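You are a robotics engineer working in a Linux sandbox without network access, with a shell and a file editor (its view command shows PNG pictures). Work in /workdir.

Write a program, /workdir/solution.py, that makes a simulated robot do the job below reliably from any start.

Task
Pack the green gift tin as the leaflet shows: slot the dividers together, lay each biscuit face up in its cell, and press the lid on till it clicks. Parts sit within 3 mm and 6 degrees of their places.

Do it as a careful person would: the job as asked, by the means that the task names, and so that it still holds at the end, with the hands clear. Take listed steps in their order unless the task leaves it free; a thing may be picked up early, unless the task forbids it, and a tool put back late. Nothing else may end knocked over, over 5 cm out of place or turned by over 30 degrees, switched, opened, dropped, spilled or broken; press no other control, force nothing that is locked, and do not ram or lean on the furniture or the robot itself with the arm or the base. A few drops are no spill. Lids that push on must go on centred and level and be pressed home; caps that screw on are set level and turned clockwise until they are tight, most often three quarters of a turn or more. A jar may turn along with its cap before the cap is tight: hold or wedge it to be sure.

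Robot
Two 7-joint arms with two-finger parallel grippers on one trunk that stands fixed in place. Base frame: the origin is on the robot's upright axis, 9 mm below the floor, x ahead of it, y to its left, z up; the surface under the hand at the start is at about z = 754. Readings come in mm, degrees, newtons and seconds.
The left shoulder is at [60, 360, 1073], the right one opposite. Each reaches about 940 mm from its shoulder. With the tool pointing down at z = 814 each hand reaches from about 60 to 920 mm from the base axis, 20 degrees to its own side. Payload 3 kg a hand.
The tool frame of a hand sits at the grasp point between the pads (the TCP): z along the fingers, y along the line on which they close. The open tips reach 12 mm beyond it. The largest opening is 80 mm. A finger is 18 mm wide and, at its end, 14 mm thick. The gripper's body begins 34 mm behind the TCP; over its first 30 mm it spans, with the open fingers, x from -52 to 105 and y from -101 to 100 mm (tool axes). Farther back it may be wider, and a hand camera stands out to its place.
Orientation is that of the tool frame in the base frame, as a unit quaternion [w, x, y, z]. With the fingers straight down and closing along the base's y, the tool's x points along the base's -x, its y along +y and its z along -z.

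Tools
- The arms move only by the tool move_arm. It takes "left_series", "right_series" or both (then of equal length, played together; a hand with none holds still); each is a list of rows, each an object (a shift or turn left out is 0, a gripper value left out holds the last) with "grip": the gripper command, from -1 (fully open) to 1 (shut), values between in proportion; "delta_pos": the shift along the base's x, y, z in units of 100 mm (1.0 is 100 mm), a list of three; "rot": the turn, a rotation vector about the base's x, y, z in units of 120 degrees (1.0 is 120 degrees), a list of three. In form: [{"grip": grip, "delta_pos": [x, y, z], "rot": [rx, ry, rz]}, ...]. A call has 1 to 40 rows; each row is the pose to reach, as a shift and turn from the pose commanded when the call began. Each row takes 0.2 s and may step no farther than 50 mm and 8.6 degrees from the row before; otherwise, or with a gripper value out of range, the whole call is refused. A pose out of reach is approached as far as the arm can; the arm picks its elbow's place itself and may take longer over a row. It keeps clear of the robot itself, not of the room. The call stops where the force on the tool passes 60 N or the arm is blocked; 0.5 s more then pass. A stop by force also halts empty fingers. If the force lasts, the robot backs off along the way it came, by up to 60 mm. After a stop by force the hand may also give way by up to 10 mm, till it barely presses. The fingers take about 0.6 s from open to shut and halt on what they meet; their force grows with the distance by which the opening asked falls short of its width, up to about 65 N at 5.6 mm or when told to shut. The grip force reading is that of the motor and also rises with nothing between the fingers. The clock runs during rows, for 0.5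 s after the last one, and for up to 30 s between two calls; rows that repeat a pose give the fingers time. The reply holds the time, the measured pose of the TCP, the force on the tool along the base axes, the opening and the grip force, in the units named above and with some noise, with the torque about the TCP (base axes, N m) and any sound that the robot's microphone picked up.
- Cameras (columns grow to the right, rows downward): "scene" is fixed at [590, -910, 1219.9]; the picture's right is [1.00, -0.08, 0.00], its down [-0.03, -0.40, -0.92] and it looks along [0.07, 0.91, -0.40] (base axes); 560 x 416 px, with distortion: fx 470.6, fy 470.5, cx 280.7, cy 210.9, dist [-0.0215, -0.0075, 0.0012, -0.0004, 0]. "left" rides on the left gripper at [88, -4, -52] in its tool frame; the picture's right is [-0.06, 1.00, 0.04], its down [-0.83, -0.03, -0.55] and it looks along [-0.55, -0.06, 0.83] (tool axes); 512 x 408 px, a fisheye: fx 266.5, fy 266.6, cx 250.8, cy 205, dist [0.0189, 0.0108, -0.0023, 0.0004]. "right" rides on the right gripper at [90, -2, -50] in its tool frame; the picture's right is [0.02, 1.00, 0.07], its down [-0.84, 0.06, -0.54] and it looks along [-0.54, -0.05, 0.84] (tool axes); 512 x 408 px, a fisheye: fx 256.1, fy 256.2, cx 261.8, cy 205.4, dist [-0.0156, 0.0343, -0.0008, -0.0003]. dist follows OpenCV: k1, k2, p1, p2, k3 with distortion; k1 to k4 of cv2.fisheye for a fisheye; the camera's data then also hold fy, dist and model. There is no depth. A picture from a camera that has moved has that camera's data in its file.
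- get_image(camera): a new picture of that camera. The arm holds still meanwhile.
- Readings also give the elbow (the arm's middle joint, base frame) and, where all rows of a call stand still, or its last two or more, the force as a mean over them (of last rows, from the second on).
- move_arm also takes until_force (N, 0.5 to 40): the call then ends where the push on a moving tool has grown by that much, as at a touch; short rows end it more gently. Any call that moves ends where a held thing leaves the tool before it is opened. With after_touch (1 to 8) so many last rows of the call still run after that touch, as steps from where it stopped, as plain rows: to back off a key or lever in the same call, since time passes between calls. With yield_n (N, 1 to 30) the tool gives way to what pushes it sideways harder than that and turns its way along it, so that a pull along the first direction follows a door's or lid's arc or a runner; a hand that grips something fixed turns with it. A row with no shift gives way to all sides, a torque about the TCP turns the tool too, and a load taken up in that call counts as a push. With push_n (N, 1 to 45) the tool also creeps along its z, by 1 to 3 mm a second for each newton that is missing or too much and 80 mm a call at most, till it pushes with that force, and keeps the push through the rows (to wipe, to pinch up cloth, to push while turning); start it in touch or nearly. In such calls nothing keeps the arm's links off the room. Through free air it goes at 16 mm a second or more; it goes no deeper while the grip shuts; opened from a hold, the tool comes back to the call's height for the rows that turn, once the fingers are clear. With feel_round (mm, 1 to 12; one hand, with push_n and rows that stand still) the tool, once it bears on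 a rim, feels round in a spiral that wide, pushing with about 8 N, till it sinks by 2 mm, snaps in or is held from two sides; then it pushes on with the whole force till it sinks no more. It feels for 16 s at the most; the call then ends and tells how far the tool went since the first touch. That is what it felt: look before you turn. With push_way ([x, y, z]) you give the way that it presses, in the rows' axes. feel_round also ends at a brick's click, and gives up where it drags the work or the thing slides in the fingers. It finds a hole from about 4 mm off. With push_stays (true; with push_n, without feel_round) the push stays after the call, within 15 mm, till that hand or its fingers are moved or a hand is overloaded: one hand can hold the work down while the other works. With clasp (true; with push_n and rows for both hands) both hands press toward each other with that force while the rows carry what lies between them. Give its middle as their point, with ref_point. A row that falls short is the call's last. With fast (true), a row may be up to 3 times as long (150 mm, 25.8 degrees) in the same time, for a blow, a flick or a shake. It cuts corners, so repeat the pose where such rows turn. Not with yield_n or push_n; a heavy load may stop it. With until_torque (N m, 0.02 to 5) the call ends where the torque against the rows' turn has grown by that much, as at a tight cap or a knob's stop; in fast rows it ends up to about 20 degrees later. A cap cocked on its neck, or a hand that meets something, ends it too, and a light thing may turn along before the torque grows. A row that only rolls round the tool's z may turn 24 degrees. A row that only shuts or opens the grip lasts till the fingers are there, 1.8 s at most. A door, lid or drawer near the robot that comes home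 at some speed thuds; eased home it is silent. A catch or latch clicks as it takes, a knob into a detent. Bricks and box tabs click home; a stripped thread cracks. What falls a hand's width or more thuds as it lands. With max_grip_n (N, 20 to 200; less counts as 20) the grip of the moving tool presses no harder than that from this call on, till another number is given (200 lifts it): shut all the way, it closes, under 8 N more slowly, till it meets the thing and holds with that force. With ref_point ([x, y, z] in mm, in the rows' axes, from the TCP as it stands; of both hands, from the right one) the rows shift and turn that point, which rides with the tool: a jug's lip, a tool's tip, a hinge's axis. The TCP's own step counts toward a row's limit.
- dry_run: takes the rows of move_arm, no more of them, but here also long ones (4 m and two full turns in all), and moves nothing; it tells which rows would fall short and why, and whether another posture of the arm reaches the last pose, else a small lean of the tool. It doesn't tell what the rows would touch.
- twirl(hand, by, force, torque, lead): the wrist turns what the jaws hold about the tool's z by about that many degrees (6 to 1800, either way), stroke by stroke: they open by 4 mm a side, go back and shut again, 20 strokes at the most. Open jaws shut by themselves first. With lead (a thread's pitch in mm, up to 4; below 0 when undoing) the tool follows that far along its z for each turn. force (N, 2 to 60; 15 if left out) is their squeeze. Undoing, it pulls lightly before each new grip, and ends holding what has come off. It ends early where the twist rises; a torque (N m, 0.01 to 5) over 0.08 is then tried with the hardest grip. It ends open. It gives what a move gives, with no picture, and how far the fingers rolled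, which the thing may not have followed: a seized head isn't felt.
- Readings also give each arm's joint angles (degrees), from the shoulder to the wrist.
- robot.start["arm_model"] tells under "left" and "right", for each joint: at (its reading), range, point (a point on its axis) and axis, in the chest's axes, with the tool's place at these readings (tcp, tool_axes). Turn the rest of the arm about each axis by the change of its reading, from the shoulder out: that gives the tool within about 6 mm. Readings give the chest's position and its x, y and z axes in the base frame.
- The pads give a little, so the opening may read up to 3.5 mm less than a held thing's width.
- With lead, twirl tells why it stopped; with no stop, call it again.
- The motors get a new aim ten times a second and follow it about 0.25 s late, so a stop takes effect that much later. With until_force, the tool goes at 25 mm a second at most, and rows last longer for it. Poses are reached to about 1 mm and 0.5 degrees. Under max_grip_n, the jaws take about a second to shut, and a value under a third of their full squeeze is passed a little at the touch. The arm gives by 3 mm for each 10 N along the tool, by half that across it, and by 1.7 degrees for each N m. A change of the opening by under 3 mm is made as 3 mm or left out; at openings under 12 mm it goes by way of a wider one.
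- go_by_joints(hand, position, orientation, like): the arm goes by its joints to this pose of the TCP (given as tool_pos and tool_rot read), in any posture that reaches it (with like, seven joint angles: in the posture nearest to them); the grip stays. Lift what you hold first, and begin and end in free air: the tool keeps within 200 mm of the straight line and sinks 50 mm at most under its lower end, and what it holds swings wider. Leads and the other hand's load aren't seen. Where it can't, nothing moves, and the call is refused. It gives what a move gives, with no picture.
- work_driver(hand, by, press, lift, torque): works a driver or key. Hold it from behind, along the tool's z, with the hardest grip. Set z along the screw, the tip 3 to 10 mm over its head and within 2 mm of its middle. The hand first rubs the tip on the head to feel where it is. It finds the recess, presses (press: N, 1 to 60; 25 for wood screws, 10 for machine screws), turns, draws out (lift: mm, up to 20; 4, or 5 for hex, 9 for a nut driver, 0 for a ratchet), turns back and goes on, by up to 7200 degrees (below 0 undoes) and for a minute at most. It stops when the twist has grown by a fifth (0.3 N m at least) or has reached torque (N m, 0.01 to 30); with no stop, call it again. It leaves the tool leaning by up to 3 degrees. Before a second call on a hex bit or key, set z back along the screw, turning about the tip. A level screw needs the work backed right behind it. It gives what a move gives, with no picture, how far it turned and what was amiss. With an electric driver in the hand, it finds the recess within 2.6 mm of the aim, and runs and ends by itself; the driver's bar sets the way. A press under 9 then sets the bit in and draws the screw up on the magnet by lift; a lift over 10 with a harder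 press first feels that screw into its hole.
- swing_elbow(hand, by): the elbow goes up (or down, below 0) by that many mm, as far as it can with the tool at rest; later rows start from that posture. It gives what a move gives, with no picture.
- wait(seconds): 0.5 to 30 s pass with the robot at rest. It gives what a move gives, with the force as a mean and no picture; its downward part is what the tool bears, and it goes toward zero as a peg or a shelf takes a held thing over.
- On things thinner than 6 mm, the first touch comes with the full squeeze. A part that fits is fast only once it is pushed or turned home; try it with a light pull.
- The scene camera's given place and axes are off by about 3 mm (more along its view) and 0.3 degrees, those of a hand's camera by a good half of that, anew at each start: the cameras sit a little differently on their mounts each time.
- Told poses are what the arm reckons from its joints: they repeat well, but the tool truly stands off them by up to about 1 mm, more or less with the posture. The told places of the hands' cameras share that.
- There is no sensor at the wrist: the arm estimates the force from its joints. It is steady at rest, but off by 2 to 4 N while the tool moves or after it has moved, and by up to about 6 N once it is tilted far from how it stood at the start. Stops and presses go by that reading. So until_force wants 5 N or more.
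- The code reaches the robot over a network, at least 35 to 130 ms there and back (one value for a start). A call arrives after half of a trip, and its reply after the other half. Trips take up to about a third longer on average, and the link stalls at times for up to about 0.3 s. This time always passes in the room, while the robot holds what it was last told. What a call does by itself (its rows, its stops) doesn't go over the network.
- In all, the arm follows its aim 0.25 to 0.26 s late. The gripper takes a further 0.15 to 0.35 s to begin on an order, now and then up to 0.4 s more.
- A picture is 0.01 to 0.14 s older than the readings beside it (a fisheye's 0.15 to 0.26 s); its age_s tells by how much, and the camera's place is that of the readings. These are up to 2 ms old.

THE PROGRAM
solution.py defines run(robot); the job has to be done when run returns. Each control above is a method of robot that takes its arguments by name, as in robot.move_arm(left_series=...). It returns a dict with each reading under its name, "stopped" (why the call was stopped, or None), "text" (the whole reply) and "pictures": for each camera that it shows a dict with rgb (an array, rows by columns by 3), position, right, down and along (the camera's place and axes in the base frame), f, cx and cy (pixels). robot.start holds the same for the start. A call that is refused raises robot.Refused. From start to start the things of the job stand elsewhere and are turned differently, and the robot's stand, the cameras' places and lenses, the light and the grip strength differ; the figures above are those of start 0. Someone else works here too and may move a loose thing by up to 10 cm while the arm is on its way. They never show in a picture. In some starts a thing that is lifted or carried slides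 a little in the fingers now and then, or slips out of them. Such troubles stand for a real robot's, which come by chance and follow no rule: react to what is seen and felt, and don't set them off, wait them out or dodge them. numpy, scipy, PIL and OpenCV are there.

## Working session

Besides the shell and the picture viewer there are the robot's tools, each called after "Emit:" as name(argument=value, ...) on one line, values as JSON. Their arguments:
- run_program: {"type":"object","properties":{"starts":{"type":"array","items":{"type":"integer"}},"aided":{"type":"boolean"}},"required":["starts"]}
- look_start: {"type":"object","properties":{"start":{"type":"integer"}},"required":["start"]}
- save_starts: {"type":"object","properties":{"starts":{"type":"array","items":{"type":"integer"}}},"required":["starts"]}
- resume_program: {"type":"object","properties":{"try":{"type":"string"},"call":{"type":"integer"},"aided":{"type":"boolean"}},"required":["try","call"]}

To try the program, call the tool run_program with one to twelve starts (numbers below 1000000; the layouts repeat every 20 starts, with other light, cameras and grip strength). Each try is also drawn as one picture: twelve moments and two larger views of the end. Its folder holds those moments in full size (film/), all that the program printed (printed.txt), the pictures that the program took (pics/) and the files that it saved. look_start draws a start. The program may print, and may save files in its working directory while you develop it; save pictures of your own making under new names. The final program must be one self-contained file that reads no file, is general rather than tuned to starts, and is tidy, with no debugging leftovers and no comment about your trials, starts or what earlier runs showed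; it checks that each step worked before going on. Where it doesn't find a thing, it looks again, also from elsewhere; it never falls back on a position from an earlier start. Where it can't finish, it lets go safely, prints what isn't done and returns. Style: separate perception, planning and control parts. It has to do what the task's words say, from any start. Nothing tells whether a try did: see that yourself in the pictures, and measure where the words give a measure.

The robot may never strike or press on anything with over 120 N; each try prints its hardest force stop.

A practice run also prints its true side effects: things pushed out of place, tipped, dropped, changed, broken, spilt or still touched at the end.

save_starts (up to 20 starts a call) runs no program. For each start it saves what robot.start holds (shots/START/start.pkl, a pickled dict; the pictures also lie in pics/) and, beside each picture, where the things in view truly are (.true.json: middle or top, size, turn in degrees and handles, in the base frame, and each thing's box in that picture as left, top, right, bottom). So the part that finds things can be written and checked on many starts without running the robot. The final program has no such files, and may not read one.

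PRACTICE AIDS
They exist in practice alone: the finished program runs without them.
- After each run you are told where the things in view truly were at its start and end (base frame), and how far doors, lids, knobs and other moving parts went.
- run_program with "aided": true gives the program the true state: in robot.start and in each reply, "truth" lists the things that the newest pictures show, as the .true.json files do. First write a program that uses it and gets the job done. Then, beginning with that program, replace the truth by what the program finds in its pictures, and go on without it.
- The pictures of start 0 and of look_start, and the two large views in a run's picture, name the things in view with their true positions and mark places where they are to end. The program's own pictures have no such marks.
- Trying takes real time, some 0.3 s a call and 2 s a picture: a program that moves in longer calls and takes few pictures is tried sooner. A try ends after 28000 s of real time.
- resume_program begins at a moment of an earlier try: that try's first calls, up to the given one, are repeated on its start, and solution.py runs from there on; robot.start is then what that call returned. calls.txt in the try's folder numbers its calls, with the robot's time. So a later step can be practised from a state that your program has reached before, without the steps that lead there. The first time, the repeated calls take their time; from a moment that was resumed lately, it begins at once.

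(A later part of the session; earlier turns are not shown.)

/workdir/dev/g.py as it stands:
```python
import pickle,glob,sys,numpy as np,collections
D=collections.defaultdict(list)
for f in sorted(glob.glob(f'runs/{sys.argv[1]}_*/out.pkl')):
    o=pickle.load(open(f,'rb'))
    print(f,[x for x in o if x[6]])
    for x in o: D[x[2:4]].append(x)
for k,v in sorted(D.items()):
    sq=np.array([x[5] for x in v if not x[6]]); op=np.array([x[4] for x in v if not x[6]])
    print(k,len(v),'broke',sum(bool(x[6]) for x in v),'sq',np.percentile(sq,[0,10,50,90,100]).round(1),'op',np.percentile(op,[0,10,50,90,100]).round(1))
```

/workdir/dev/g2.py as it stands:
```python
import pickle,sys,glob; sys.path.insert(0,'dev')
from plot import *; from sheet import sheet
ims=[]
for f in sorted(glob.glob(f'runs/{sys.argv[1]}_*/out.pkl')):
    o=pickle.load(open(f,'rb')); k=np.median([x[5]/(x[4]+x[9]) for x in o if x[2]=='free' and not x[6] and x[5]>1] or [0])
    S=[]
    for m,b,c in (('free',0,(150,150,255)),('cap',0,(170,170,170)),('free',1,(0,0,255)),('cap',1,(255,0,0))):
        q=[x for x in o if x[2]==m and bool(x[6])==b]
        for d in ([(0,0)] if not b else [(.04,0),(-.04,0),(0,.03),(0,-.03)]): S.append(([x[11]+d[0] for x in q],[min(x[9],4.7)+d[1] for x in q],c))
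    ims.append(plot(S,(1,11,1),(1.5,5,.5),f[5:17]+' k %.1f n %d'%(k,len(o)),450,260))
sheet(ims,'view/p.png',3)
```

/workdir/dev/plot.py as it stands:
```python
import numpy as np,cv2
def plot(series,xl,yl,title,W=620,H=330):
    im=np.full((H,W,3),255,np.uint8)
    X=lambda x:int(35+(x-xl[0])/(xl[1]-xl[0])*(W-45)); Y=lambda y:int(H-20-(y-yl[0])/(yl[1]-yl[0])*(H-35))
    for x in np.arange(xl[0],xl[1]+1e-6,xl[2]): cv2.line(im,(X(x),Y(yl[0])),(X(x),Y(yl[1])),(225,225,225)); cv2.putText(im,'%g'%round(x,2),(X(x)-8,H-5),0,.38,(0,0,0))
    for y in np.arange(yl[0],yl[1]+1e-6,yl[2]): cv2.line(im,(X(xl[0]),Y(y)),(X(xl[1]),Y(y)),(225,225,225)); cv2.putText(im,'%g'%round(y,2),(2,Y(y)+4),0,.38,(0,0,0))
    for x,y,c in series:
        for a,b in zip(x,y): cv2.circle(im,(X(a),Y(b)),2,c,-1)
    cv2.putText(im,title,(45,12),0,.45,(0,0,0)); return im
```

Emit:
run_program(starts=[212,112,109,107,312,209,301,314,102], aided=true)

```text
start 212: the program ran to its end; ended at 777 s after 539 calls; force stops 0; side effects: linzer chocolate broken; linzer apricot broken; linzer apricot broken; bit~2/4 is still touched; picture: runs/023_start212/film.png
truly, at the start (base frame, mm): green gift tin middle [698.0, 232.0, 756.0], turned -101.0 degrees; card divider middle [441.0, 521.0, 757.0], turned 88.0 degrees; card divider middle [472.0, 519.0, 757.0], turned 88.0 degrees; card divider middle [504.0, 518.0, 757.0], turned 88.0 degrees; card divider middle [535.0, 517.0, 757.0], turned 88.0 degrees; chocolate sandwich biscuit middle [594.0, -53.0, 748.0], turned -111.0 degrees; chocolate sandwich biscuit middle [564.0, -153.0, 748.0], turned 99.0 degrees; chocolate sandwich biscuit middle [668.0, -226.0, 748.0], turned 59.0 degrees; chocolate sandwich biscuit middle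 [762.0, -121.0, 748.0], turned -16.0 degrees; apricot sandwich biscuit middle [597.0, -198.0, 748.0], turned 151.0 degrees; apricot sandwich biscuit middle [740.0, -38.0, 748.0], turned 77.0 degrees; apricot sandwich biscuit middle [679.0, -152.0, 748.0], turned 173.0 degrees; apricot sandwich biscuit middle [744.0, -209.0, 748.0], turned -156.0 degrees; raspberry sandwich biscuit middle [653.0, -61.0, 748.0], turned 80.0 degrees; gift tin lid middle [660.0, 513.0, 767.0], turned 88.0 degrees; small baking tray middle [669.0, -128.0, 743.0], turned -89.0 degrees
truly, at the end (base frame, mm): green gift tin middle [698.0, 232.0, 756.0], turned -101.0 degrees; card divider middle [441.0, 521.0, 757.0], turned 88.0 degrees; card divider middle [472.0, 519.0, 757.0], turned 88.0 degrees; card divider middle [504.0, 518.0, 757.0], turned 88.0 degrees; card divider middle [535.0, 517.0, 757.0], turned 88.0 degrees; chocolate sandwich biscuit middle [598.0, -56.0, 748.0], turned -112.0 degrees; chocolate sandwich biscuit middle [567.0, -152.0, 748.0], turned 98.0 degrees; chocolate sandwich biscuit middle [670.0, -226.0, 748.0], turned 59.0 degrees; chocolate sandwich biscuit middle [-10511.0, 17192.0, -60001.0], turned -16.0 degrees; apricot sandwich biscuit middle [600.0, -197.0, 748.0], turned 151.0 degrees; apricot sandwich biscuit middle [-10749.0, 19178.0, -60001.0], turned 77.0 degrees; apricot sandwich biscuit middle [681.0, -155.0, 748.0], turned 173.0 degrees; apricot sandwich biscuit middle [-10988.0, 21164.0, -60001.0], turned -156.0 degrees; raspberry sandwich biscuit middle [657.0, -65.0, 748.0], turned 79.0 degrees; gift tin lid middle [660.0, 513.0, 767.0], turned 88.0 degrees; small baking tray middle [673.0, -129.0, 743.0], turned -89.0 degrees

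start 112: the program ran to its end; ended at 635 s after 456 calls; force stops 0; side effects: linzer chocolate broken; linzer chocolate broken; linzer apricot broken; linzer apricot broken; linzer raspberry broken; picture: runs/023_start112/film.png
truly, at the start (base frame, mm): green gift tin middle [698.0, 232.0, 756.0], turned -101.0 degrees; card divider middle [441.0, 521.0, 757.0], turned 88.0 degrees; card divider middle [472.0, 519.0, 757.0], turned 88.0 degrees; card divider middle [504.0, 518.0, 757.0], turned 88.0 degrees; card divider middle [535.0, 517.0, 757.0], turned 88.0 degrees; chocolate sandwich biscuit middle [594.0, -53.0, 748.0], turned -111.0 degrees; chocolate sandwich biscuit middle [564.0, -153.0, 748.0], turned 99.0 degrees; chocolate sandwich biscuit middle [668.0, -226.0, 748.0], turned 59.0 degrees; chocolate sandwich biscuit middle [762.0, -121.0, 748.0], turned -16.0 degrees; apricot sandwich biscuit middle [597.0, -198.0, 748.0], turned 151.0 degrees; apricot sandwich biscuit middle [740.0, -38.0, 748.0], turned 77.0 degrees; apricot sandwich biscuit middle [679.0, -152.0, 748.0], turned 173.0 degrees; apricot sandwich biscuit middle [744.0, -209.0, 748.0], turned -156.0 degrees; raspberry sandwich biscuit middle [653.0, -61.0, 748.0], turned 80.0 degrees; gift tin lid middle [660.0, 513.0, 767.0], turned 88.0 degrees; small baking tray middle [669.0, -128.0, 743.0], turned -89.0 degrees
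truly, at the end (base frame, mm): green gift tin middle [698.0, 232.0, 756.0], turned -101.0 degrees; card divider middle [441.0, 521.0, 757.0], turned 88.0 degrees; card divider middle [472.0, 519.0, 757.0], turned 88.0 degrees; card divider middle [504.0, 518.0, 757.0], turned 88.0 degrees; card divider middle [535.0, 517.0, 757.0], turned 88.0 degrees; chocolate sandwich biscuit middle [589.0, -45.0, 748.0], turned -113.0 degrees; chocolate sandwich biscuit middle [563.0, -150.0, 748.0], turned 99.0 degrees; chocolate sandwich biscuit middle [-10392.0, 16199.0, -60001.0], turned 59.0 degrees; chocolate sandwich biscuit middle [760.0, -120.0, 748.0], turned -16.0 degrees; apricot sandwich biscuit middle [621.0, -180.0, 748.0], turned 151.0 degrees; apricot sandwich biscuit middle [741.0, -38.0, 748.0], turned 77.0 degrees; apricot sandwich biscuit middle [675.0, -144.0, 748.0], turned 173.0 degrees; apricot sandwich biscuit middle [-10988.0, 21164.0, -60001.0], turned -156.0 degrees; raspberry sandwich biscuit middle [-11107.0, 22156.0, -60001.0], turned 80.0 degrees; gift tin lid middle [660.0, 513.0, 767.0], turned 88.0 degrees; small baking tray middle [667.0, -128.0, 743.0], turned -89.0 degrees

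start 109: the program crashed; ended at 376 s after 257 calls; force stops 1, the hardest at 517 N; side effects: linzer chocolate broken; linzer apricot broken; linzer apricot broken; bit~2/4 is still touched; picture: runs/023_start109/film.png
truly, at the start (base frame, mm): green gift tin middle [718.0, 81.0, 773.0], turned 120.0 degrees; card divider middle [452.0, 329.0, 774.0], turned -80.0 degrees; card divider middle [482.0, 334.0, 774.0], turned 100.0 degrees; card divider middle [513.0, 339.0, 774.0], turned 100.0 degrees; card divider middle [543.0, 344.0, 774.0], turned 100.0 degrees; chocolate sandwich biscuit middle [679.0, -233.0, 766.0], turned 41.0 degrees; chocolate sandwich biscuit middle [653.0, -173.0, 766.0], turned 152.0 degrees; chocolate sandwich biscuit middle [751.0, -316.0, 766.0], turned -68.0 degrees; chocolate sandwich biscuit middle [735.0, -228.0, 766.0], turned -70.0 degrees; apricot sandwich biscuit middle [551.0, -228.0, 765.0], turned 25.0 degrees; apricot sandwich biscuit middle [562.0, -342.0, 765.0], turned -43.0 degrees; apricot sandwich biscuit middle [764.0, -149.0, 765.0], turned -4.0 degrees; apricot sandwich biscuit middle [564.0, -168.0, 765.0], turned 36.0 degrees; raspberry sandwich biscuit middle [640.0, -316.0, 765.0], turned -117.0 degrees; gift tin lid middle [660.0, 359.0, 784.0], turned -172.0 degrees; small baking tray middle [662.0, -240.0, 760.0], turned -96.0 degrees
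truly, at the end (base frame, mm): green gift tin middle [718.0, 81.0, 773.0], turned 120.0 degrees; card divider middle [452.0, 329.0, 774.0], turned -80.0 degrees; card divider middle [482.0, 334.0, 774.0], turned 100.0 degrees; card divider middle [513.0, 339.0, 774.0], turned 100.0 degrees; card divider middle [543.0, 344.0, 774.0], turned 100.0 degrees; chocolate sandwich biscuit middle [-9358.0, 14657.0, -59983.0], turned 41.0 degrees; chocolate sandwich biscuit middle [649.0, -148.0, 766.0], turned -169.0 degrees; chocolate sandwich biscuit middle [753.0, -317.0, 766.0], turned -67.0 degrees; chocolate sandwich biscuit middle [737.0, -230.0, 766.0], turned -69.0 degrees; apricot sandwich biscuit middle [-9611.0, 18649.0, -59984.0], turned 25.0 degrees; apricot sandwich biscuit middle [564.0, -344.0, 765.0], turned -42.0 degrees; apricot sandwich biscuit middle [766.0, -150.0, 765.0], turned -4.0 degrees; apricot sandwich biscuit middle [-9801.0, 21643.0, -59984.0], turned 36.0 degrees; raspberry sandwich biscuit middle [641.0, -313.0, 765.0], turned -117.0 degrees; gift tin lid middle [660.0, 359.0, 784.0], turned -172.0 degrees; small baking tray middle [665.0, -242.0, 760.0], turned -95.0 degrees
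Traceback (most recent call last):
  File "solution.py", line 1415, in run
    try: _run(REC)
         ~~~~^^^^^
  File "solution.py", line 1333, in run
    A._send([(Pose(now(),about_z(rng.uniform(-4,4)))*g)]*2,w+so,max_grip_n=200); so2=A.opening-w
    ~~~~~~~^^^^^^^^^^^^^^^^^^^^^^^^^^^^^^^^^^^^^^^^^^^^^^^^^^^^^^^^^^^^^^^^^^^^
  File "solution.py", line 1344, in _send
    try: return _s(self,*a,**k)
                ~~^^^^^^^^^^^^^
  File "solution.py", line 806, in _send
    reply = self.robot.move_arm(**{self.side + "_series": rows}, **options)
  File "solution.py", line 1359, in call
    r = f(**kw); s.log.append((n, kw, r, '<'.join(names)))
Refused: row 1 steps farther than a row can; nothing moved

start 107: the program ran to its end; ended at 689 s after 483 calls; force stops 0; side effects: linzer chocolate broken; linzer chocolate broken; linzer apricot broken; linzer apricot broken; linzer apricot broken; picture: runs/023_start107/film.png
truly, at the start (base frame, mm): green gift tin middle [558.0, 169.0, 769.0], turned 0.0 degrees; card divider middle [404.0, 444.0, 770.0], turned 106.0 degrees; card divider middle [435.0, 452.0, 770.0], turned 105.0 degrees; card divider middle [466.0, 460.0, 770.0], turned 105.0 degrees; card divider middle [496.0, 469.0, 770.0], turned 105.0 degrees; chocolate sandwich biscuit middle [502.0, -92.0, 762.0], turned -115.0 degrees; chocolate sandwich biscuit middle [502.0, -153.0, 762.0], turned -42.0 degrees; chocolate sandwich biscuit middle [631.0, -225.0, 762.0], turned 10.0 degrees; chocolate sandwich biscuit middle [599.0, -147.0, 762.0], turned 11.0 degrees; apricot sandwich biscuit middle [530.0, -269.0, 761.0], turned -71.0 degrees; apricot sandwich biscuit middle [599.0, -42.0, 761.0], turned 1.0 degrees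; apricot sandwich biscuit middle [690.0, -147.0, 761.0], turned 18.0 degrees; apricot sandwich biscuit middle [709.0, -56.0, 761.0], turned -46.0 degrees; raspberry sandwich biscuit middle [701.0, -215.0, 761.0], turned 149.0 degrees; gift tin lid middle [622.0, 486.0, 781.0], turned 106.0 degrees; divider board middle [551.0, 484.0, 757.0], turned -75.0 degrees
truly, at the end (base frame, mm): green gift tin middle [558.0, 169.0, 769.0], turned 0.0 degrees; card divider middle [404.0, 444.0, 770.0], turned 106.0 degrees; card divider middle [435.0, 452.0, 770.0], turned 105.0 degrees; card divider middle [466.0, 460.0, 770.0], turned 105.0 degrees; card divider middle [496.0, 469.0, 770.0], turned 105.0 degrees; chocolate sandwich biscuit middle [-10150.0, 14246.0, -59987.0], turned -115.0 degrees; chocolate sandwich biscuit middle [502.0, -154.0, 762.0], turned -41.0 degrees; chocolate sandwich biscuit middle [-10380.0, 16233.0, -59987.0], turned 11.0 degrees; chocolate sandwich biscuit middle [562.0, -192.0, 762.0], turned 11.0 degrees; apricot sandwich biscuit middle [-10610.0, 18220.0, -59988.0], turned -71.0 degrees; apricot sandwich biscuit middle [599.0, -43.0, 761.0], turned 1.0 degrees; apricot sandwich biscuit middle [690.0, -148.0, 761.0], turned 19.0 degrees; apricot sandwich biscuit middle [704.0, -53.0, 761.0], turned -46.0 degrees; raspberry sandwich biscuit middle [699.0, -213.0, 761.0], turned 150.0 degrees; gift tin lid middle [622.0, 486.0, 781.0], turned 106.0 degrees; small baking tray middle [617.0, -146.0, 756.0], turned -82.0 degrees

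start 312: the program ran to its end; ended at 719 s after 504 calls; force stops 1, the hardest at 102 N; side effects: linzer chocolate broken; linzer apricot broken; linzer raspberry broken; picture: runs/023_start312/film.png
truly, at the start (base frame, mm): green gift tin middle [698.0, 232.0, 756.0], turned -101.0 degrees; card divider middle [441.0, 521.0, 757.0], turned 88.0 degrees; card divider middle [472.0, 519.0, 757.0], turned 88.0 degrees; card divider middle [504.0, 518.0, 757.0], turned 88.0 degrees; card divider middle [535.0, 517.0, 757.0], turned 88.0 degrees; chocolate sandwich biscuit middle [594.0, -53.0, 748.0], turned -111.0 degrees; chocolate sandwich biscuit middle [564.0, -153.0, 748.0], turned 99.0 degrees; chocolate sandwich biscuit middle [668.0, -226.0, 748.0], turned 59.0 degrees; chocolate sandwich biscuit middle [762.0, -121.0, 748.0], turned -16.0 degrees; apricot sandwich biscuit middle [597.0, -198.0, 748.0], turned 151.0 degrees; apricot sandwich biscuit middle [740.0, -38.0, 748.0], turned 77.0 degrees; apricot sandwich biscuit middle [679.0, -152.0, 748.0], turned 173.0 degrees; apricot sandwich biscuit middle [744.0, -209.0, 748.0], turned -156.0 degrees; raspberry sandwich biscuit middle [653.0, -61.0, 748.0], turned 80.0 degrees; gift tin lid middle [660.0, 513.0, 767.0], turned 88.0 degrees; small baking tray middle [669.0, -128.0, 743.0], turned -89.0 degrees
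truly, at the end (base frame, mm): green gift tin middle [698.0, 232.0, 756.0], turned -101.0 degrees; card divider middle [441.0, 521.0, 757.0], turned 88.0 degrees; card divider middle [472.0, 519.0, 757.0], turned 88.0 degrees; card divider middle [504.0, 518.0, 757.0], turned 88.0 degrees; card divider middle [535.0, 517.0, 757.0], turned 88.0 degrees; chocolate sandwich biscuit middle [584.0, -32.0, 748.0], turned -114.0 degrees; chocolate sandwich biscuit middle [568.0, -131.0, 748.0], turned 97.0 degrees; chocolate sandwich biscuit middle [663.0, -203.0, 748.0], turned 62.0 degrees; chocolate sandwich biscuit middle [-10511.0, 17192.0, -60001.0], turned -16.0 degrees; apricot sandwich biscuit middle [600.0, -177.0, 748.0], turned 151.0 degrees; apricot sandwich biscuit middle [741.0, -38.0, 748.0], turned 77.0 degrees; apricot sandwich biscuit middle [677.0, -119.0, 748.0], turned 164.0 degrees; apricot sandwich biscuit middle [-10988.0, 21164.0, -60001.0], turned -156.0 degrees; raspberry sandwich biscuit middle [-11107.0, 22156.0, -60001.0], turned 80.0 degrees; gift tin lid middle [660.0, 513.0, 767.0], turned 88.0 degrees; small baking tray middle [671.0, -129.0, 743.0], turned -89.0 degrees

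start 209: the program ran to its end; ended at 418 s after 289 calls; force stops 0; side effects: linzer chocolate broken; linzer chocolate broken; linzer chocolate broken; linzer apricot broken; linzer apricot broken; linzer raspberry broken; picture: runs/023_start209/film.png
truly, at the start (base frame, mm): green gift tin middle [718.0, 81.0, 773.0], turned 120.0 degrees; card divider middle [452.0, 329.0, 774.0], turned -80.0 degrees; card divider middle [482.0, 334.0, 774.0], turned 100.0 degrees; card divider middle [512.0, 339.0, 774.0], turned 100.0 degrees; card divider middle [543.0, 345.0, 774.0], turned 100.0 degrees; chocolate sandwich biscuit middle [679.0, -233.0, 766.0], turned 41.0 degrees; chocolate sandwich biscuit middle [653.0, -173.0, 766.0], turned 152.0 degrees; chocolate sandwich biscuit middle [751.0, -316.0, 766.0], turned -68.0 degrees; chocolate sandwich biscuit middle [735.0, -228.0, 766.0], turned -70.0 degrees; apricot sandwich biscuit middle [551.0, -228.0, 765.0], turned 25.0 degrees; apricot sandwich biscuit middle [562.0, -342.0, 765.0], turned -43.0 degrees; apricot sandwich biscuit middle [764.0, -149.0, 765.0], turned -4.0 degrees; apricot sandwich biscuit middle [564.0, -168.0, 765.0], turned 36.0 degrees; raspberry sandwich biscuit middle [640.0, -315.0, 765.0], turned -117.0 degrees; gift tin lid middle [660.0, 359.0, 784.0], turned -172.0 degrees; divider board middle [597.0, 354.0, 761.0], turned -80.0 degrees
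truly, at the end (base frame, mm): green gift tin middle [718.0, 81.0, 773.0], turned 120.0 degrees; card divider middle [452.0, 329.0, 774.0], turned -80.0 degrees; card divider middle [482.0, 334.0, 774.0], turned 100.0 degrees; card divider middle [512.0, 339.0, 774.0], turned 100.0 degrees; card divider middle [543.0, 345.0, 774.0], turned 100.0 degrees; chocolate sandwich biscuit middle [-9362.0, 14654.0, -59983.0], turned 41.0 degrees; chocolate sandwich biscuit middle [639.0, -149.0, 766.0], turned 150.0 degrees; chocolate sandwich biscuit middle [752.0, -314.0, 766.0], turned -68.0 degrees; chocolate sandwich biscuit middle [735.0, -226.0, 766.0], turned -70.0 degrees; apricot sandwich biscuit middle [551.0, -225.0, 765.0], turned 25.0 degrees; apricot sandwich biscuit middle [562.0, -339.0, 765.0], turned -43.0 degrees; apricot sandwich biscuit middle [764.0, -147.0, 765.0], turned -4.0 degrees; apricot sandwich biscuit middle [-9807.0, 21640.0, -59984.0], turned 36.0 degrees; raspberry sandwich biscuit middle [-9871.0, 22638.0, -59984.0], turned -117.0 degrees; gift tin lid middle [660.0, 359.0, 784.0], turned -172.0 degrees; small baking tray middle [663.0, -236.0, 760.0], turned -96.0 degrees

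start 301: the program ran to its end; ended at 441 s after 305 calls; force stops 0; side effects: linzer chocolate broken; linzer apricot broken; linzer apricot broken; linzer raspberry broken; linzer sheet is still touched; picture: runs/023_start301/film.png
truly, at the start (base frame, mm): green gift tin middle [636.0, -17.0, 759.0], turned -159.0 degrees; card divider middle [487.0, 231.0, 760.0], turned 93.0 degrees; card divider middle [518.0, 232.0, 760.0], turned 93.0 degrees; card divider middle [549.0, 234.0, 760.0], turned 93.0 degrees; card divider middle [580.0, 235.0, 760.0], turned 93.0 degrees; chocolate sandwich biscuit middle [531.0, -271.0, 751.0], turned -85.0 degrees; chocolate sandwich biscuit middle [564.0, -320.0, 751.0], turned 46.0 degrees; chocolate sandwich biscuit middle [657.0, -439.0, 751.0], turned 155.0 degrees; chocolate sandwich biscuit middle [705.0, -318.0, 751.0], turned -138.0 degrees; apricot sandwich biscuit middle [550.0, -422.0, 751.0], turned 74.0 degrees; apricot sandwich biscuit middle [723.0, -417.0, 751.0], turned 160.0 degrees; apricot sandwich biscuit middle [615.0, -341.0, 751.0], turned 23.0 degrees; apricot sandwich biscuit middle [713.0, -236.0, 751.0], turned 29.0 degrees; raspberry sandwich biscuit middle [615.0, -240.0, 751.0], turned -102.0 degrees; gift tin lid middle [705.0, 242.0, 770.0], turned 93.0 degrees; small baking tray middle [638.0, -324.0, 746.0], turned -80.0 degrees
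truly, at the end (base frame, mm): green gift tin middle [636.0, -17.0, 759.0], turned -159.0 degrees; card divider middle [487.0, 231.0, 760.0], turned 93.0 degrees; card divider middle [518.0, 232.0, 760.0], turned 93.0 degrees; card divider middle [549.0, 234.0, 760.0], turned 93.0 degrees; card divider middle [580.0, 235.0, 760.0], turned 93.0 degrees; chocolate sandwich biscuit middle [-8162.0, 15310.0, -59998.0], turned -85.0 degrees; chocolate sandwich biscuit middle [564.0, -319.0, 751.0], turned 48.0 degrees; chocolate sandwich biscuit middle [657.0, -439.0, 751.0], turned 155.0 degrees; chocolate sandwich biscuit middle [705.0, -318.0, 751.0], turned -138.0 degrees; apricot sandwich biscuit middle [550.0, -422.0, 751.0], turned 74.0 degrees; apricot sandwich biscuit middle [723.0, -417.0, 751.0], turned 160.0 degrees; apricot sandwich biscuit middle [-8069.0, 21309.0, -59998.0], turned 23.0 degrees; apricot sandwich biscuit middle [713.0, -236.0, 751.0], turned 29.0 degrees; raspberry sandwich biscuit middle [-8037.0, 23309.0, -59998.0], turned -102.0 degrees; gift tin lid middle [705.0, 242.0, 770.0], turned 93.0 degrees; small baking tray middle [638.0, -324.0, 746.0], turned -80.0 degrees

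start 314: the program ran to its end; ended at 699 s after 490 calls; force stops 1, the hardest at 76 N; side effects: linzer chocolate broken; linzer apricot broken; linzer sheet is still touched; picture: runs/023_start314/film.png
truly, at the start (base frame, mm): green gift tin middle [722.0, 47.0, 766.0], turned -93.0 degrees; card divider middle [566.0, 403.0, 767.0], turned 75.0 degrees; card divider middle [600.0, 394.0, 767.0], turned 75.0 degrees; card divider middle [635.0, 385.0, 767.0], turned 75.0 degrees; card divider middle [669.0, 375.0, 767.0], turned 75.0 degrees; chocolate sandwich biscuit middle [562.0, -194.0, 757.0], turned -86.0 degrees; chocolate sandwich biscuit middle [532.0, -348.0, 757.0], turned -177.0 degrees; chocolate sandwich biscuit middle [728.0, -179.0, 757.0], turned -175.0 degrees; chocolate sandwich biscuit middle [618.0, -278.0, 757.0], turned -107.0 degrees; apricot sandwich biscuit middle [591.0, -382.0, 756.0], turned -2.0 degrees; apricot sandwich biscuit middle [639.0, -210.0, 756.0], turned -77.0 degrees; apricot sandwich biscuit middle [521.0, -272.0, 756.0], turned 65.0 degrees; apricot sandwich biscuit middle [696.0, -404.0, 756.0], turned 16.0 degrees; raspberry sandwich biscuit middle [727.0, -290.0, 756.0], turned -9.0 degrees; gift tin lid middle [806.0, 338.0, 779.0], turned 75.0 degrees; small baking tray middle [629.0, -283.0, 750.0], turned -98.0 degrees
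truly, at the end (base frame, mm): green gift tin middle [722.0, 47.0, 766.0], turned -93.0 degrees; card divider middle [566.0, 403.0, 767.0], turned 75.0 degrees; card divider middle [600.0, 394.0, 767.0], turned 75.0 degrees; card divider middle [635.0, 385.0, 767.0], turned 75.0 degrees; card divider middle [669.0, 375.0, 767.0], turned 75.0 degrees; chocolate sandwich biscuit middle [-6649.0, 16157.0, -59992.0], turned -86.0 degrees; chocolate sandwich biscuit middle [532.0, -348.0, 757.0], turned -177.0 degrees; chocolate sandwich biscuit middle [728.0, -179.0, 757.0], turned -175.0 degrees; chocolate sandwich biscuit middle [616.0, -273.0, 757.0], turned -107.0 degrees; apricot sandwich biscuit middle [-6212.0, 20133.0, -59993.0], turned -2.0 degrees; apricot sandwich biscuit middle [639.0, -209.0, 756.0], turned -78.0 degrees; apricot sandwich biscuit middle [521.0, -271.0, 756.0], turned 66.0 degrees; apricot sandwich biscuit middle [697.0, -404.0, 756.0], turned 16.0 degrees; raspberry sandwich biscuit middle [728.0, -287.0, 756.0], turned -8.0 degrees; gift tin lid middle [806.0, 338.0, 779.0], turned 75.0 degrees; small baking tray middle [629.0, -283.0, 750.0], turned -98.0 degrees

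start 102: the program ran to its end; ended at 540 s after 378 calls; force stops 0; side effects: linzer chocolate broken; linzer chocolate broken; linzer apricot broken; linzer raspberry broken; picture: runs/023_start102/film.png
truly, at the start (base frame, mm): green gift tin middle [608.0, 166.0, 763.0], turned -36.0 degrees; card divider middle [482.0, 454.0, 764.0], turned 89.0 degrees; card divider middle [515.0, 453.0, 764.0], turned 89.0 degrees; card divider middle [548.0, 452.0, 764.0], turned 89.0 degrees; card divider middle [581.0, 451.0, 764.0], turned 89.0 degrees; chocolate sandwich biscuit middle [506.0, -91.0, 755.0], turned 104.0 degrees; chocolate sandwich biscuit middle [494.0, -200.0, 755.0], turned -70.0 degrees; chocolate sandwich biscuit middle [596.0, -264.0, 755.0], turned 155.0 degrees; chocolate sandwich biscuit middle [707.0, -231.0, 755.0], turned 145.0 degrees; apricot sandwich biscuit middle [516.0, -257.0, 755.0], turned 82.0 degrees; apricot sandwich biscuit middle [608.0, -140.0, 755.0], turned 135.0 degrees; apricot sandwich biscuit middle [616.0, -207.0, 755.0], turned -52.0 degrees; apricot sandwich biscuit middle [671.0, -285.0, 755.0], turned -73.0 degrees; raspberry sandwich biscuit middle [703.0, -148.0, 755.0], turned -72.0 degrees; gift tin lid middle [781.0, 520.0, 771.0], turned -125.0 degrees; divider board middle [640.0, 450.0, 750.0], turned -91.0 degrees
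truly, at the end (base frame, mm): green gift tin middle [608.0, 166.0, 763.0], turned -36.0 degrees; card divider middle [482.0, 454.0, 764.0], turned 89.0 degrees; card divider middle [515.0, 453.0, 764.0], turned 89.0 degrees; card divider middle [548.0, 452.0, 764.0], turned 89.0 degrees; card divider middle [581.0, 451.0, 764.0], turned 89.0 degrees; chocolate sandwich biscuit middle [506.0, -91.0, 755.0], turned 104.0 degrees; chocolate sandwich biscuit middle [-8085.0, 16507.0, -59994.0], turned -70.0 degrees; chocolate sandwich biscuit middle [597.0, -268.0, 755.0], turned 154.0 degrees; chocolate sandwich biscuit middle [-8044.0, 18507.0, -59994.0], turned 145.0 degrees; apricot sandwich biscuit middle [-8023.0, 19507.0, -59994.0], turned 82.0 degrees; apricot sandwich biscuit middle [618.0, -149.0, 755.0], turned 138.0 degrees; apricot sandwich biscuit middle [616.0, -207.0, 755.0], turned -52.0 degrees; apricot sandwich biscuit middle [671.0, -289.0, 755.0], turned -72.0 degrees; raspberry sandwich biscuit middle [704.0, -149.0, 755.0], turned -72.0 degrees; gift tin lid middle [781.0, 520.0, 771.0], turned -125.0 degrees; small baking tray middle [607.0, -203.0, 749.0], turned -96.0 degrees
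```

```bash
cd /workdir && python3 dev/g.py 023 | tail -4; python3 dev/g2.py 023
```

```text
('cap', 2.5) 251 broke 4 sq [ 3.6  7.  14.2 17.2 21.7] op [-0.9 -0.7 -0.4 -0.1  0.1]
('cap', 3.7) 251 broke 5 sq [ 6.1 10.7 16.8 18.4 21.6] op [-1.  -0.8 -0.5 -0.2  0.1]
('cap', 45) 257 broke 18 sq [15.5 16.2 17.4 21.5 22.4] op [-1.  -0.9 -0.6 -0.3 -0.1]
('free', 2.3) 253 broke 5 sq [ 3.6  6.5 12.4 17.6 21.8] op [-0.9 -0.6 -0.4 -0.1  0.3]
```

View /workdir/view/p.png

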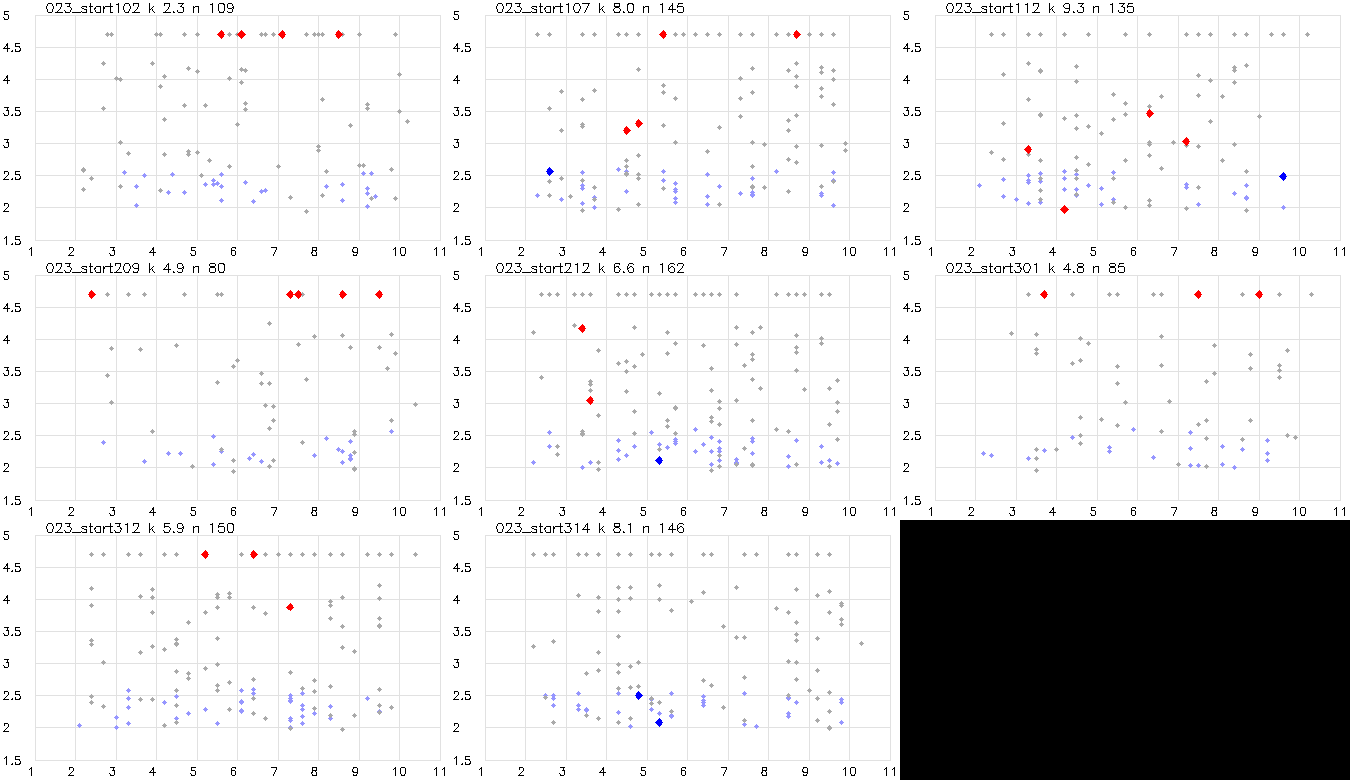

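```bash
cd /workdir && ls && wc -l src/* && cat src/a_head.py src/b_view.py
```

```text
build.sh
dev
old
pics
runs
shots
solution.py
src
start0
view
  147 src/a_head.py
  168 src/b_view.py
  294 src/b_w_things.py
   73 src/c_reach.py
   94 src/d_plan.py
  121 src/e_arm.py
  405 src/f_job.py
 1302 total
"""Pack the gift tin: slot the dividers in, lay the biscuits in their cells, press the lid on.

Lengths are in mm and angles in degrees, in the robot's base frame. The sizes of the parts are
those of a set of scale 1; the scale of the set on the table is measured from its tin.
"""
from contextlib import suppress
from dataclasses import dataclass
from functools import partial

import cv2
import numpy as np
from scipy import ndimage
from scipy.optimize import least_squares
from scipy.spatial.transform import Rotation

# The set.
TIN_HALF, TIN_HEIGHT, TIN_FLOOR, TIN_WALL = 95.3, 40.0, 3.8, 3.0
CELL_PITCH = 64.0
CARD_HALF, CARD_HEIGHT, CARD_THICKNESS, RACK_TOP = 93.0, 32.0, 2.5, 37.2
BISCUIT_RADIUS, BISCUIT_HEIGHT, SCALLOPS = 22.7, 15.3, 12
TRAY_FLOOR, TRAY_RIM = 4.0, 12.0
LID_HALF, LID_LINE, LID_SKIRT, LID_SEAT, KNOB_HEIGHT, KNOB_RADIUS = 100.5, 88.7, 12.0, 2.0, 24.0, 11.4
LID_FORCE, CLICK = 52.0, "snap"
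TOLERANCE, TURN_TOLERANCE = 3.0, 6.0

# The leaflet: the biscuit for each cell, by the cell's steps from the middle of the tin.
CELLS = {(1, 1): "chocolate", (1, -1): "chocolate", (-1, 1): "chocolate", (-1, -1): "chocolate",
         (1, 0): "apricot", (0, 1): "apricot", (0, -1): "apricot", (-1, 0): "apricot", (0, 0): "raspberry"}
SYMMETRY = {"chocolate": 360.0 / SCALLOPS, "apricot": 72.0, "raspberry": 360.0}

# The gripper, in its tool frame.
TIP, FINGER_HALF_WIDTH, FINGER_THICKNESS, WIDE_OPEN = 12.5, 9.0, 14.0, 80.0
PAD_FRONT, PAD_THICKNESS, PAD_START, PAD_END = 8.7, 9.7, -4.2, 10.0
GRIPPER_BODY = ([[x, y, -34.0] for x in (-28.0, 28.0) for y in (-101.0, -50.0, 50.0, 101.0)]
                + [[x, y, -42.0] for x in (-52.0, 60.0, 100.0) for y in (-25.0, 25.0)])
WEAKEST_GRIP, FULL_GRIP, PINCH = 20, 200, 1.95
CLEAR_SLANT = 19.0
CLEAR_SIGHT = np.array([-np.sin(np.radians(CLEAR_SLANT)), 0.0, np.cos(np.radians(CLEAR_SLANT))])

ROUGH_TABLE_HEIGHT = 748.0
UP = np.array([0.0, 0.0, 1.0])
FINGERS_DOWN = np.diag([-1.0, 1.0, -1.0])


class Trouble(Exception):
    """A step can't be finished."""


def require(result, complaint):
    if not result:
        raise Trouble(complaint)
    return result


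# ---------------------------------------------------------------------------------------------
# Geometry
# ---------------------------------------------------------------------------------------------

def wrap(angle, period=360.0, around=0.0):
    return (angle - around + period / 2) % period - period / 2 + around


def turn(rotvec):
    return Rotation.from_rotvec(rotvec, degrees=True).as_matrix()


def rotvec_of(matrix):
    return Rotation.from_matrix(matrix).as_rotvec(degrees=True)


def about_z(angle):
    return turn(np.multiply.outer(angle, UP))


def heading(angle):
    angle = np.radians(angle)
    return np.stack([np.cos(angle), np.sin(angle), np.zeros_like(angle)], -1)


def bearing(vector):
    return np.degrees(np.arctan2(vector[..., 1], vector[..., 0]))


def length(vector):
    return np.linalg.norm(vector, axis=-1)


def flat_distance(a, b):
    return length((np.asarray(a) - b)[..., :2])


def at_height(point, z):
    return np.array([point[0], point[1], z], float)


@dataclass
class Pose:
    """A frame, or a stack of frames: origin p, axes in the columns of R."""
    p: np.ndarray
    R: np.ndarray

    def __mul__(self, other):
        return Pose(self.p + other.p @ self.R.T, self.R @ other.R)

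    def __getitem__(self, index):
        return Pose(self.p[index], self.R[index])

    def inverse(self):
        return Pose(-self.R.T @ self.p, self.R.T)

    def apply(self, points):
        return np.asarray(points, float) @ np.swapaxes(self.R, -1, -2) + self.p[..., None, :]

    def moved(self, shift):
        return Pose(self.p + shift, self.R)

    def raised(self, height):
        return self.moved(height * UP)

    def along(self, shift):
        return self.moved(self.R @ shift)

    def spun(self, angle):
        return Pose(self.p, self.R @ about_z(angle))

    def levelled(self):
        return Pose(self.p, about_z(self.yaw))

    @property
    def yaw(self):
        return bearing(self.R[..., :, 1]) - 90.0

    @property
    def lean(self):
        return np.degrees(np.arccos(np.minimum(1.0, np.abs(self.R[..., 2, 2]))))


def outside_square(points, pose, half):
    """How far points lie outside a level square round pose; below 0 within it."""
    return np.abs(((points - pose.p) @ pose.R)[..., :2]).max(-1) - half


def hand_pose(tips, yaw, tilt=0.0):
    """The hand with its fingertips at a point. Its camera faces yaw; tilt above 0 lowers the camera."""
    R = about_z(yaw) @ turn(np.multiply.outer(tilt, [0.0, -1.0, 0.0])) @ FINGERS_DOWN
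    return Pose(np.asarray(tips, float) - TIP * R[..., :, 2], R)



# ---------------------------------------------------------------------------------------------
# Perception
# ---------------------------------------------------------------------------------------------

# Tones are mixes of the logarithms of red, green and blue. A step in a tone does not depend on
# the camera's gain or colour cast.
BRIGHT = np.array([1.0, 1.0, 1.0]) / 3
RED = np.array([1.0, 0.0, 0.0])
BLUE = np.array([0.0, 0.0, 1.0])
WARM = np.array([0.6, 0.4, -1.0])
COCOA = np.array([-0.3, -0.9, 0.9])
GREEN = np.array([-0.8, 1.0, -0.2])


def camera_pose(picture):
    left, _, right = np.linalg.svd(np.array([picture["right"], picture["down"], picture["along"]], float).T)
    return Pose(np.array(picture["position"], float), left @ right)


class View:
    """A picture of a hand's camera, with its geometry and the gripper that stands in its way."""

    def __init__(self, picture, mount, opening, mount_error=(0.0, 0.0, 0.0)):
        self.hand, self.opening = camera_pose(picture) * mount.inverse(), opening
        self.camera = self.hand * mount.moved(mount_error)
        self.focal = np.array([picture["f"], picture["fy"]])
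        self.middle = np.array([picture["cx"], picture["cy"]]) - 0.5
        self.distortion = [*picture["dist"][::-1], 1.0]
        self.image = cv2.GaussianBlur(np.asarray(picture["rgb"], np.float32), (0, 0), 0.6) + 15.0

    def project(self, points):
        local = (points - self.camera.p) @ self.camera.R
        radius = length(local[..., :2]) + 1e-9
        angle = np.arctan2(radius, local[..., 2])
        gain = angle * np.polyval(self.distortion, angle ** 2) / radius
        return local[..., :2] * gain[..., None] * self.focal + self.middle

    def pixels_per_mm(self, points):
        return self.focal[0] / length(points - self.camera.p)

    def frames(self, points):
        pixels = self.project(points)
        inside = np.all((pixels > 3) & (pixels < np.array(self.image.shape[1::-1]) - 4), -1)
        return inside & (length(pixels - self.middle) < 0.53 * self.image.shape[1])

    def sees(self, points):
        """Which points are in the picture and not behind the gripper."""
        eye = (self.camera.p - self.hand.p) @ self.hand.R
        rays = (points - self.camera.p) @ self.hand.R
        _, y, z = np.moveaxis(eye + rays * eye[0] / np.maximum(-rays[..., :1], 1e-6), -1, 0)
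        aside = np.abs(y) - self.opening / 2
        finger = (z < 23.0) & (aside > np.maximum(-7.0, -z - 24.0)) & (aside < 22.0 + np.maximum(0.0, 4.0 - z))
        return self.frames(points) & ~finger & (z > -24.0)

    def slide(self, pose, z):
        """The pose slid along its line of sight to height z, and the factor by which its distance grew."""
        share = (z - self.camera.p[2]) / (pose.p[2] - self.camera.p[2])
        return Pose(self.camera.p + share * (pose.p - self.camera.p), pose.R), share

    def aim_at(self, z):
        """The point at height z in the middle of what the gripper leaves of the picture."""
        return self.slide(self.camera.moved(self.hand.R @ CLEAR_SIGHT), z)[0].p

    def at(self, pixels):
        rows = pixels.reshape(-1, *pixels.shape[-2:]).astype(np.float32)
        colours = cv2.remap(self.image, rows, None, cv2.INTER_LINEAR, borderMode=cv2.BORDER_REPLICATE)
        return colours.reshape(*pixels.shape[:-1], 3)

    def colours(self, points):
        return np.log(self.at(self.project(points)))


@dataclass
class Outline:
    """Points on the edges of a thing. Seen along its tangent, the tone is higher on an edge's left."""
    points: np.ndarray
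    tangents: np.ndarray
    tones: np.ndarray

    @classmethod
    def of_lines(cls, lines, tone, spacing):
        points, tangents = [], []
        for start, end in np.array(lines, float):
            count = max(3, int(length(end - start) / spacing))
            points += list(np.linspace(start, end, count))
            tangents += [(end - start) / length(end - start)] * count
        return cls(np.array(points), np.array(tangents), np.tile(tone, (len(points), 1)))

    @classmethod
    def of_square(cls, half, z, tone, corner=8.0):
        side = np.array([[half, corner - half, z], [half, half - corner, z]])
        return cls.of_lines([side @ about_z(angle).T for angle in (0, 90, 180, 270)], tone, 4.0)

    @classmethod
    def of_loop(cls, points, tone):
        tangents = np.roll(points, -1, 0) - np.roll(points, 1, 0)
        return cls(points, tangents / length(tangents)[:, None], np.tile(tone, (len(points), 1)))

    def __add__(self, other):
        return Outline(np.vstack([self.points, other.points]), np.vstack([self.tangents, other.tangents]),
                       np.vstack([self.tones, other.tones]))


@dataclass
class Fit:
    pose: Pose
    scale: float
    seen: np.ndarray
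    matched: np.ndarray

    @property
    def support(self):
        """The share of the outline in view that lies on edges of the pictures."""
        return self.matched.sum() / max(self.seen.sum(), 0.25 * len(self.seen))


def find_edges(view, points, tangents, tones, search):
    """For each point, the pixel of the best edge up to search mm to either side, its normal and its strength."""
    pixels = view.project(points)
    along = view.project(points + tangents) - pixels
    normals = along[:, ::-1] * [1, -1] / length(along)[:, None]
    span = np.maximum(2.5, search * view.pixels_per_mm(points))[:, None]
    offsets = np.arange(-np.ceil(span.max()) - 3, np.ceil(span.max()) + 3.1, 0.5)
    across = offsets[:, None] * normals[:, None]
    colours = sum(view.at((pixels + k * normals[:, ::-1] * [1, -1])[:, None] + across) for k in (-1, 0, 1)) / 3
    profiles = np.einsum("nkc,nc->nk", colours, tones / colours.mean(1))
    slope = 2 * ndimage.gaussian_filter1d(profiles, 1.2, axis=1, order=1)
    peaks = (slope >= np.roll(slope, 1, 1)) & (slope > np.roll(slope, -1, 1)) & (np.abs(offsets) <= span)
    merit = np.where(peaks, slope * (1 - 0.5 * (offsets / span) ** 2), 0.0)
    rows, best = np.arange(len(points)), np.clip(merit.argmax(1), 1, len(offsets) - 2)
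    before, peak, after = slope[rows, best - 1], slope[rows, best], slope[rows, best + 1]
    offset = offsets[best] + 0.25 * np.clip((after - before) / np.maximum(2 * peak - before - after, 1e-6), -1, 1)
    return pixels + offset[:, None] * normals, normals, merit[rows, best]


def fit_outline(views, outline, pose, scale, spread, search, visible=View.sees):
    """Move an outline onto the edges in the views.

    spread tells how far it may be off in its own x, y and z, in its turns about them and in percent
    of its scale; 0 holds a value fixed.
    """
    spread = np.array(spread, float)
    free = spread > 0

    def placed(values):
        change = np.zeros(7)
        change[free] = values * spread[free]
        return pose * Pose(change[:3], turn(change[3:6])), scale * (1 + change[6] / 100)

    def misses(values):
        frame, size = placed(values)
        points = frame.apply(size * outline.points)
        return np.array([np.sum((view.project(points) - pixels) * normals, 1)
                         for view, (pixels, normals, _) in zip(views, edges)])

    values = np.zeros(free.sum())
    for share in (1.0, 0.6, 0.3, 0.1, 0.0):
        frame, size = placed(values)
        points, tangents = frame.apply(size * outline.points), outline.tangents @ frame.R.T
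        edges = [find_edges(view, points, tangents, outline.tones, share * search) for view in views]
        seen = np.array([visible(view, points) for view in views])
        found = seen & np.array([strength > 0.03 for _, _, strength in edges])
        values = least_squares(lambda v: np.append(misses(v)[found], v), values,
                               loss="soft_l1" if share > 0.5 else "cauchy", f_scale=0.7).x
    allowed = [np.maximum(1.2, 0.5 * view.pixels_per_mm(points)) for view in views]
    return Fit(*placed(values), seen.sum(0), (found & (np.abs(misses(values)) < allowed)).sum(0))
```

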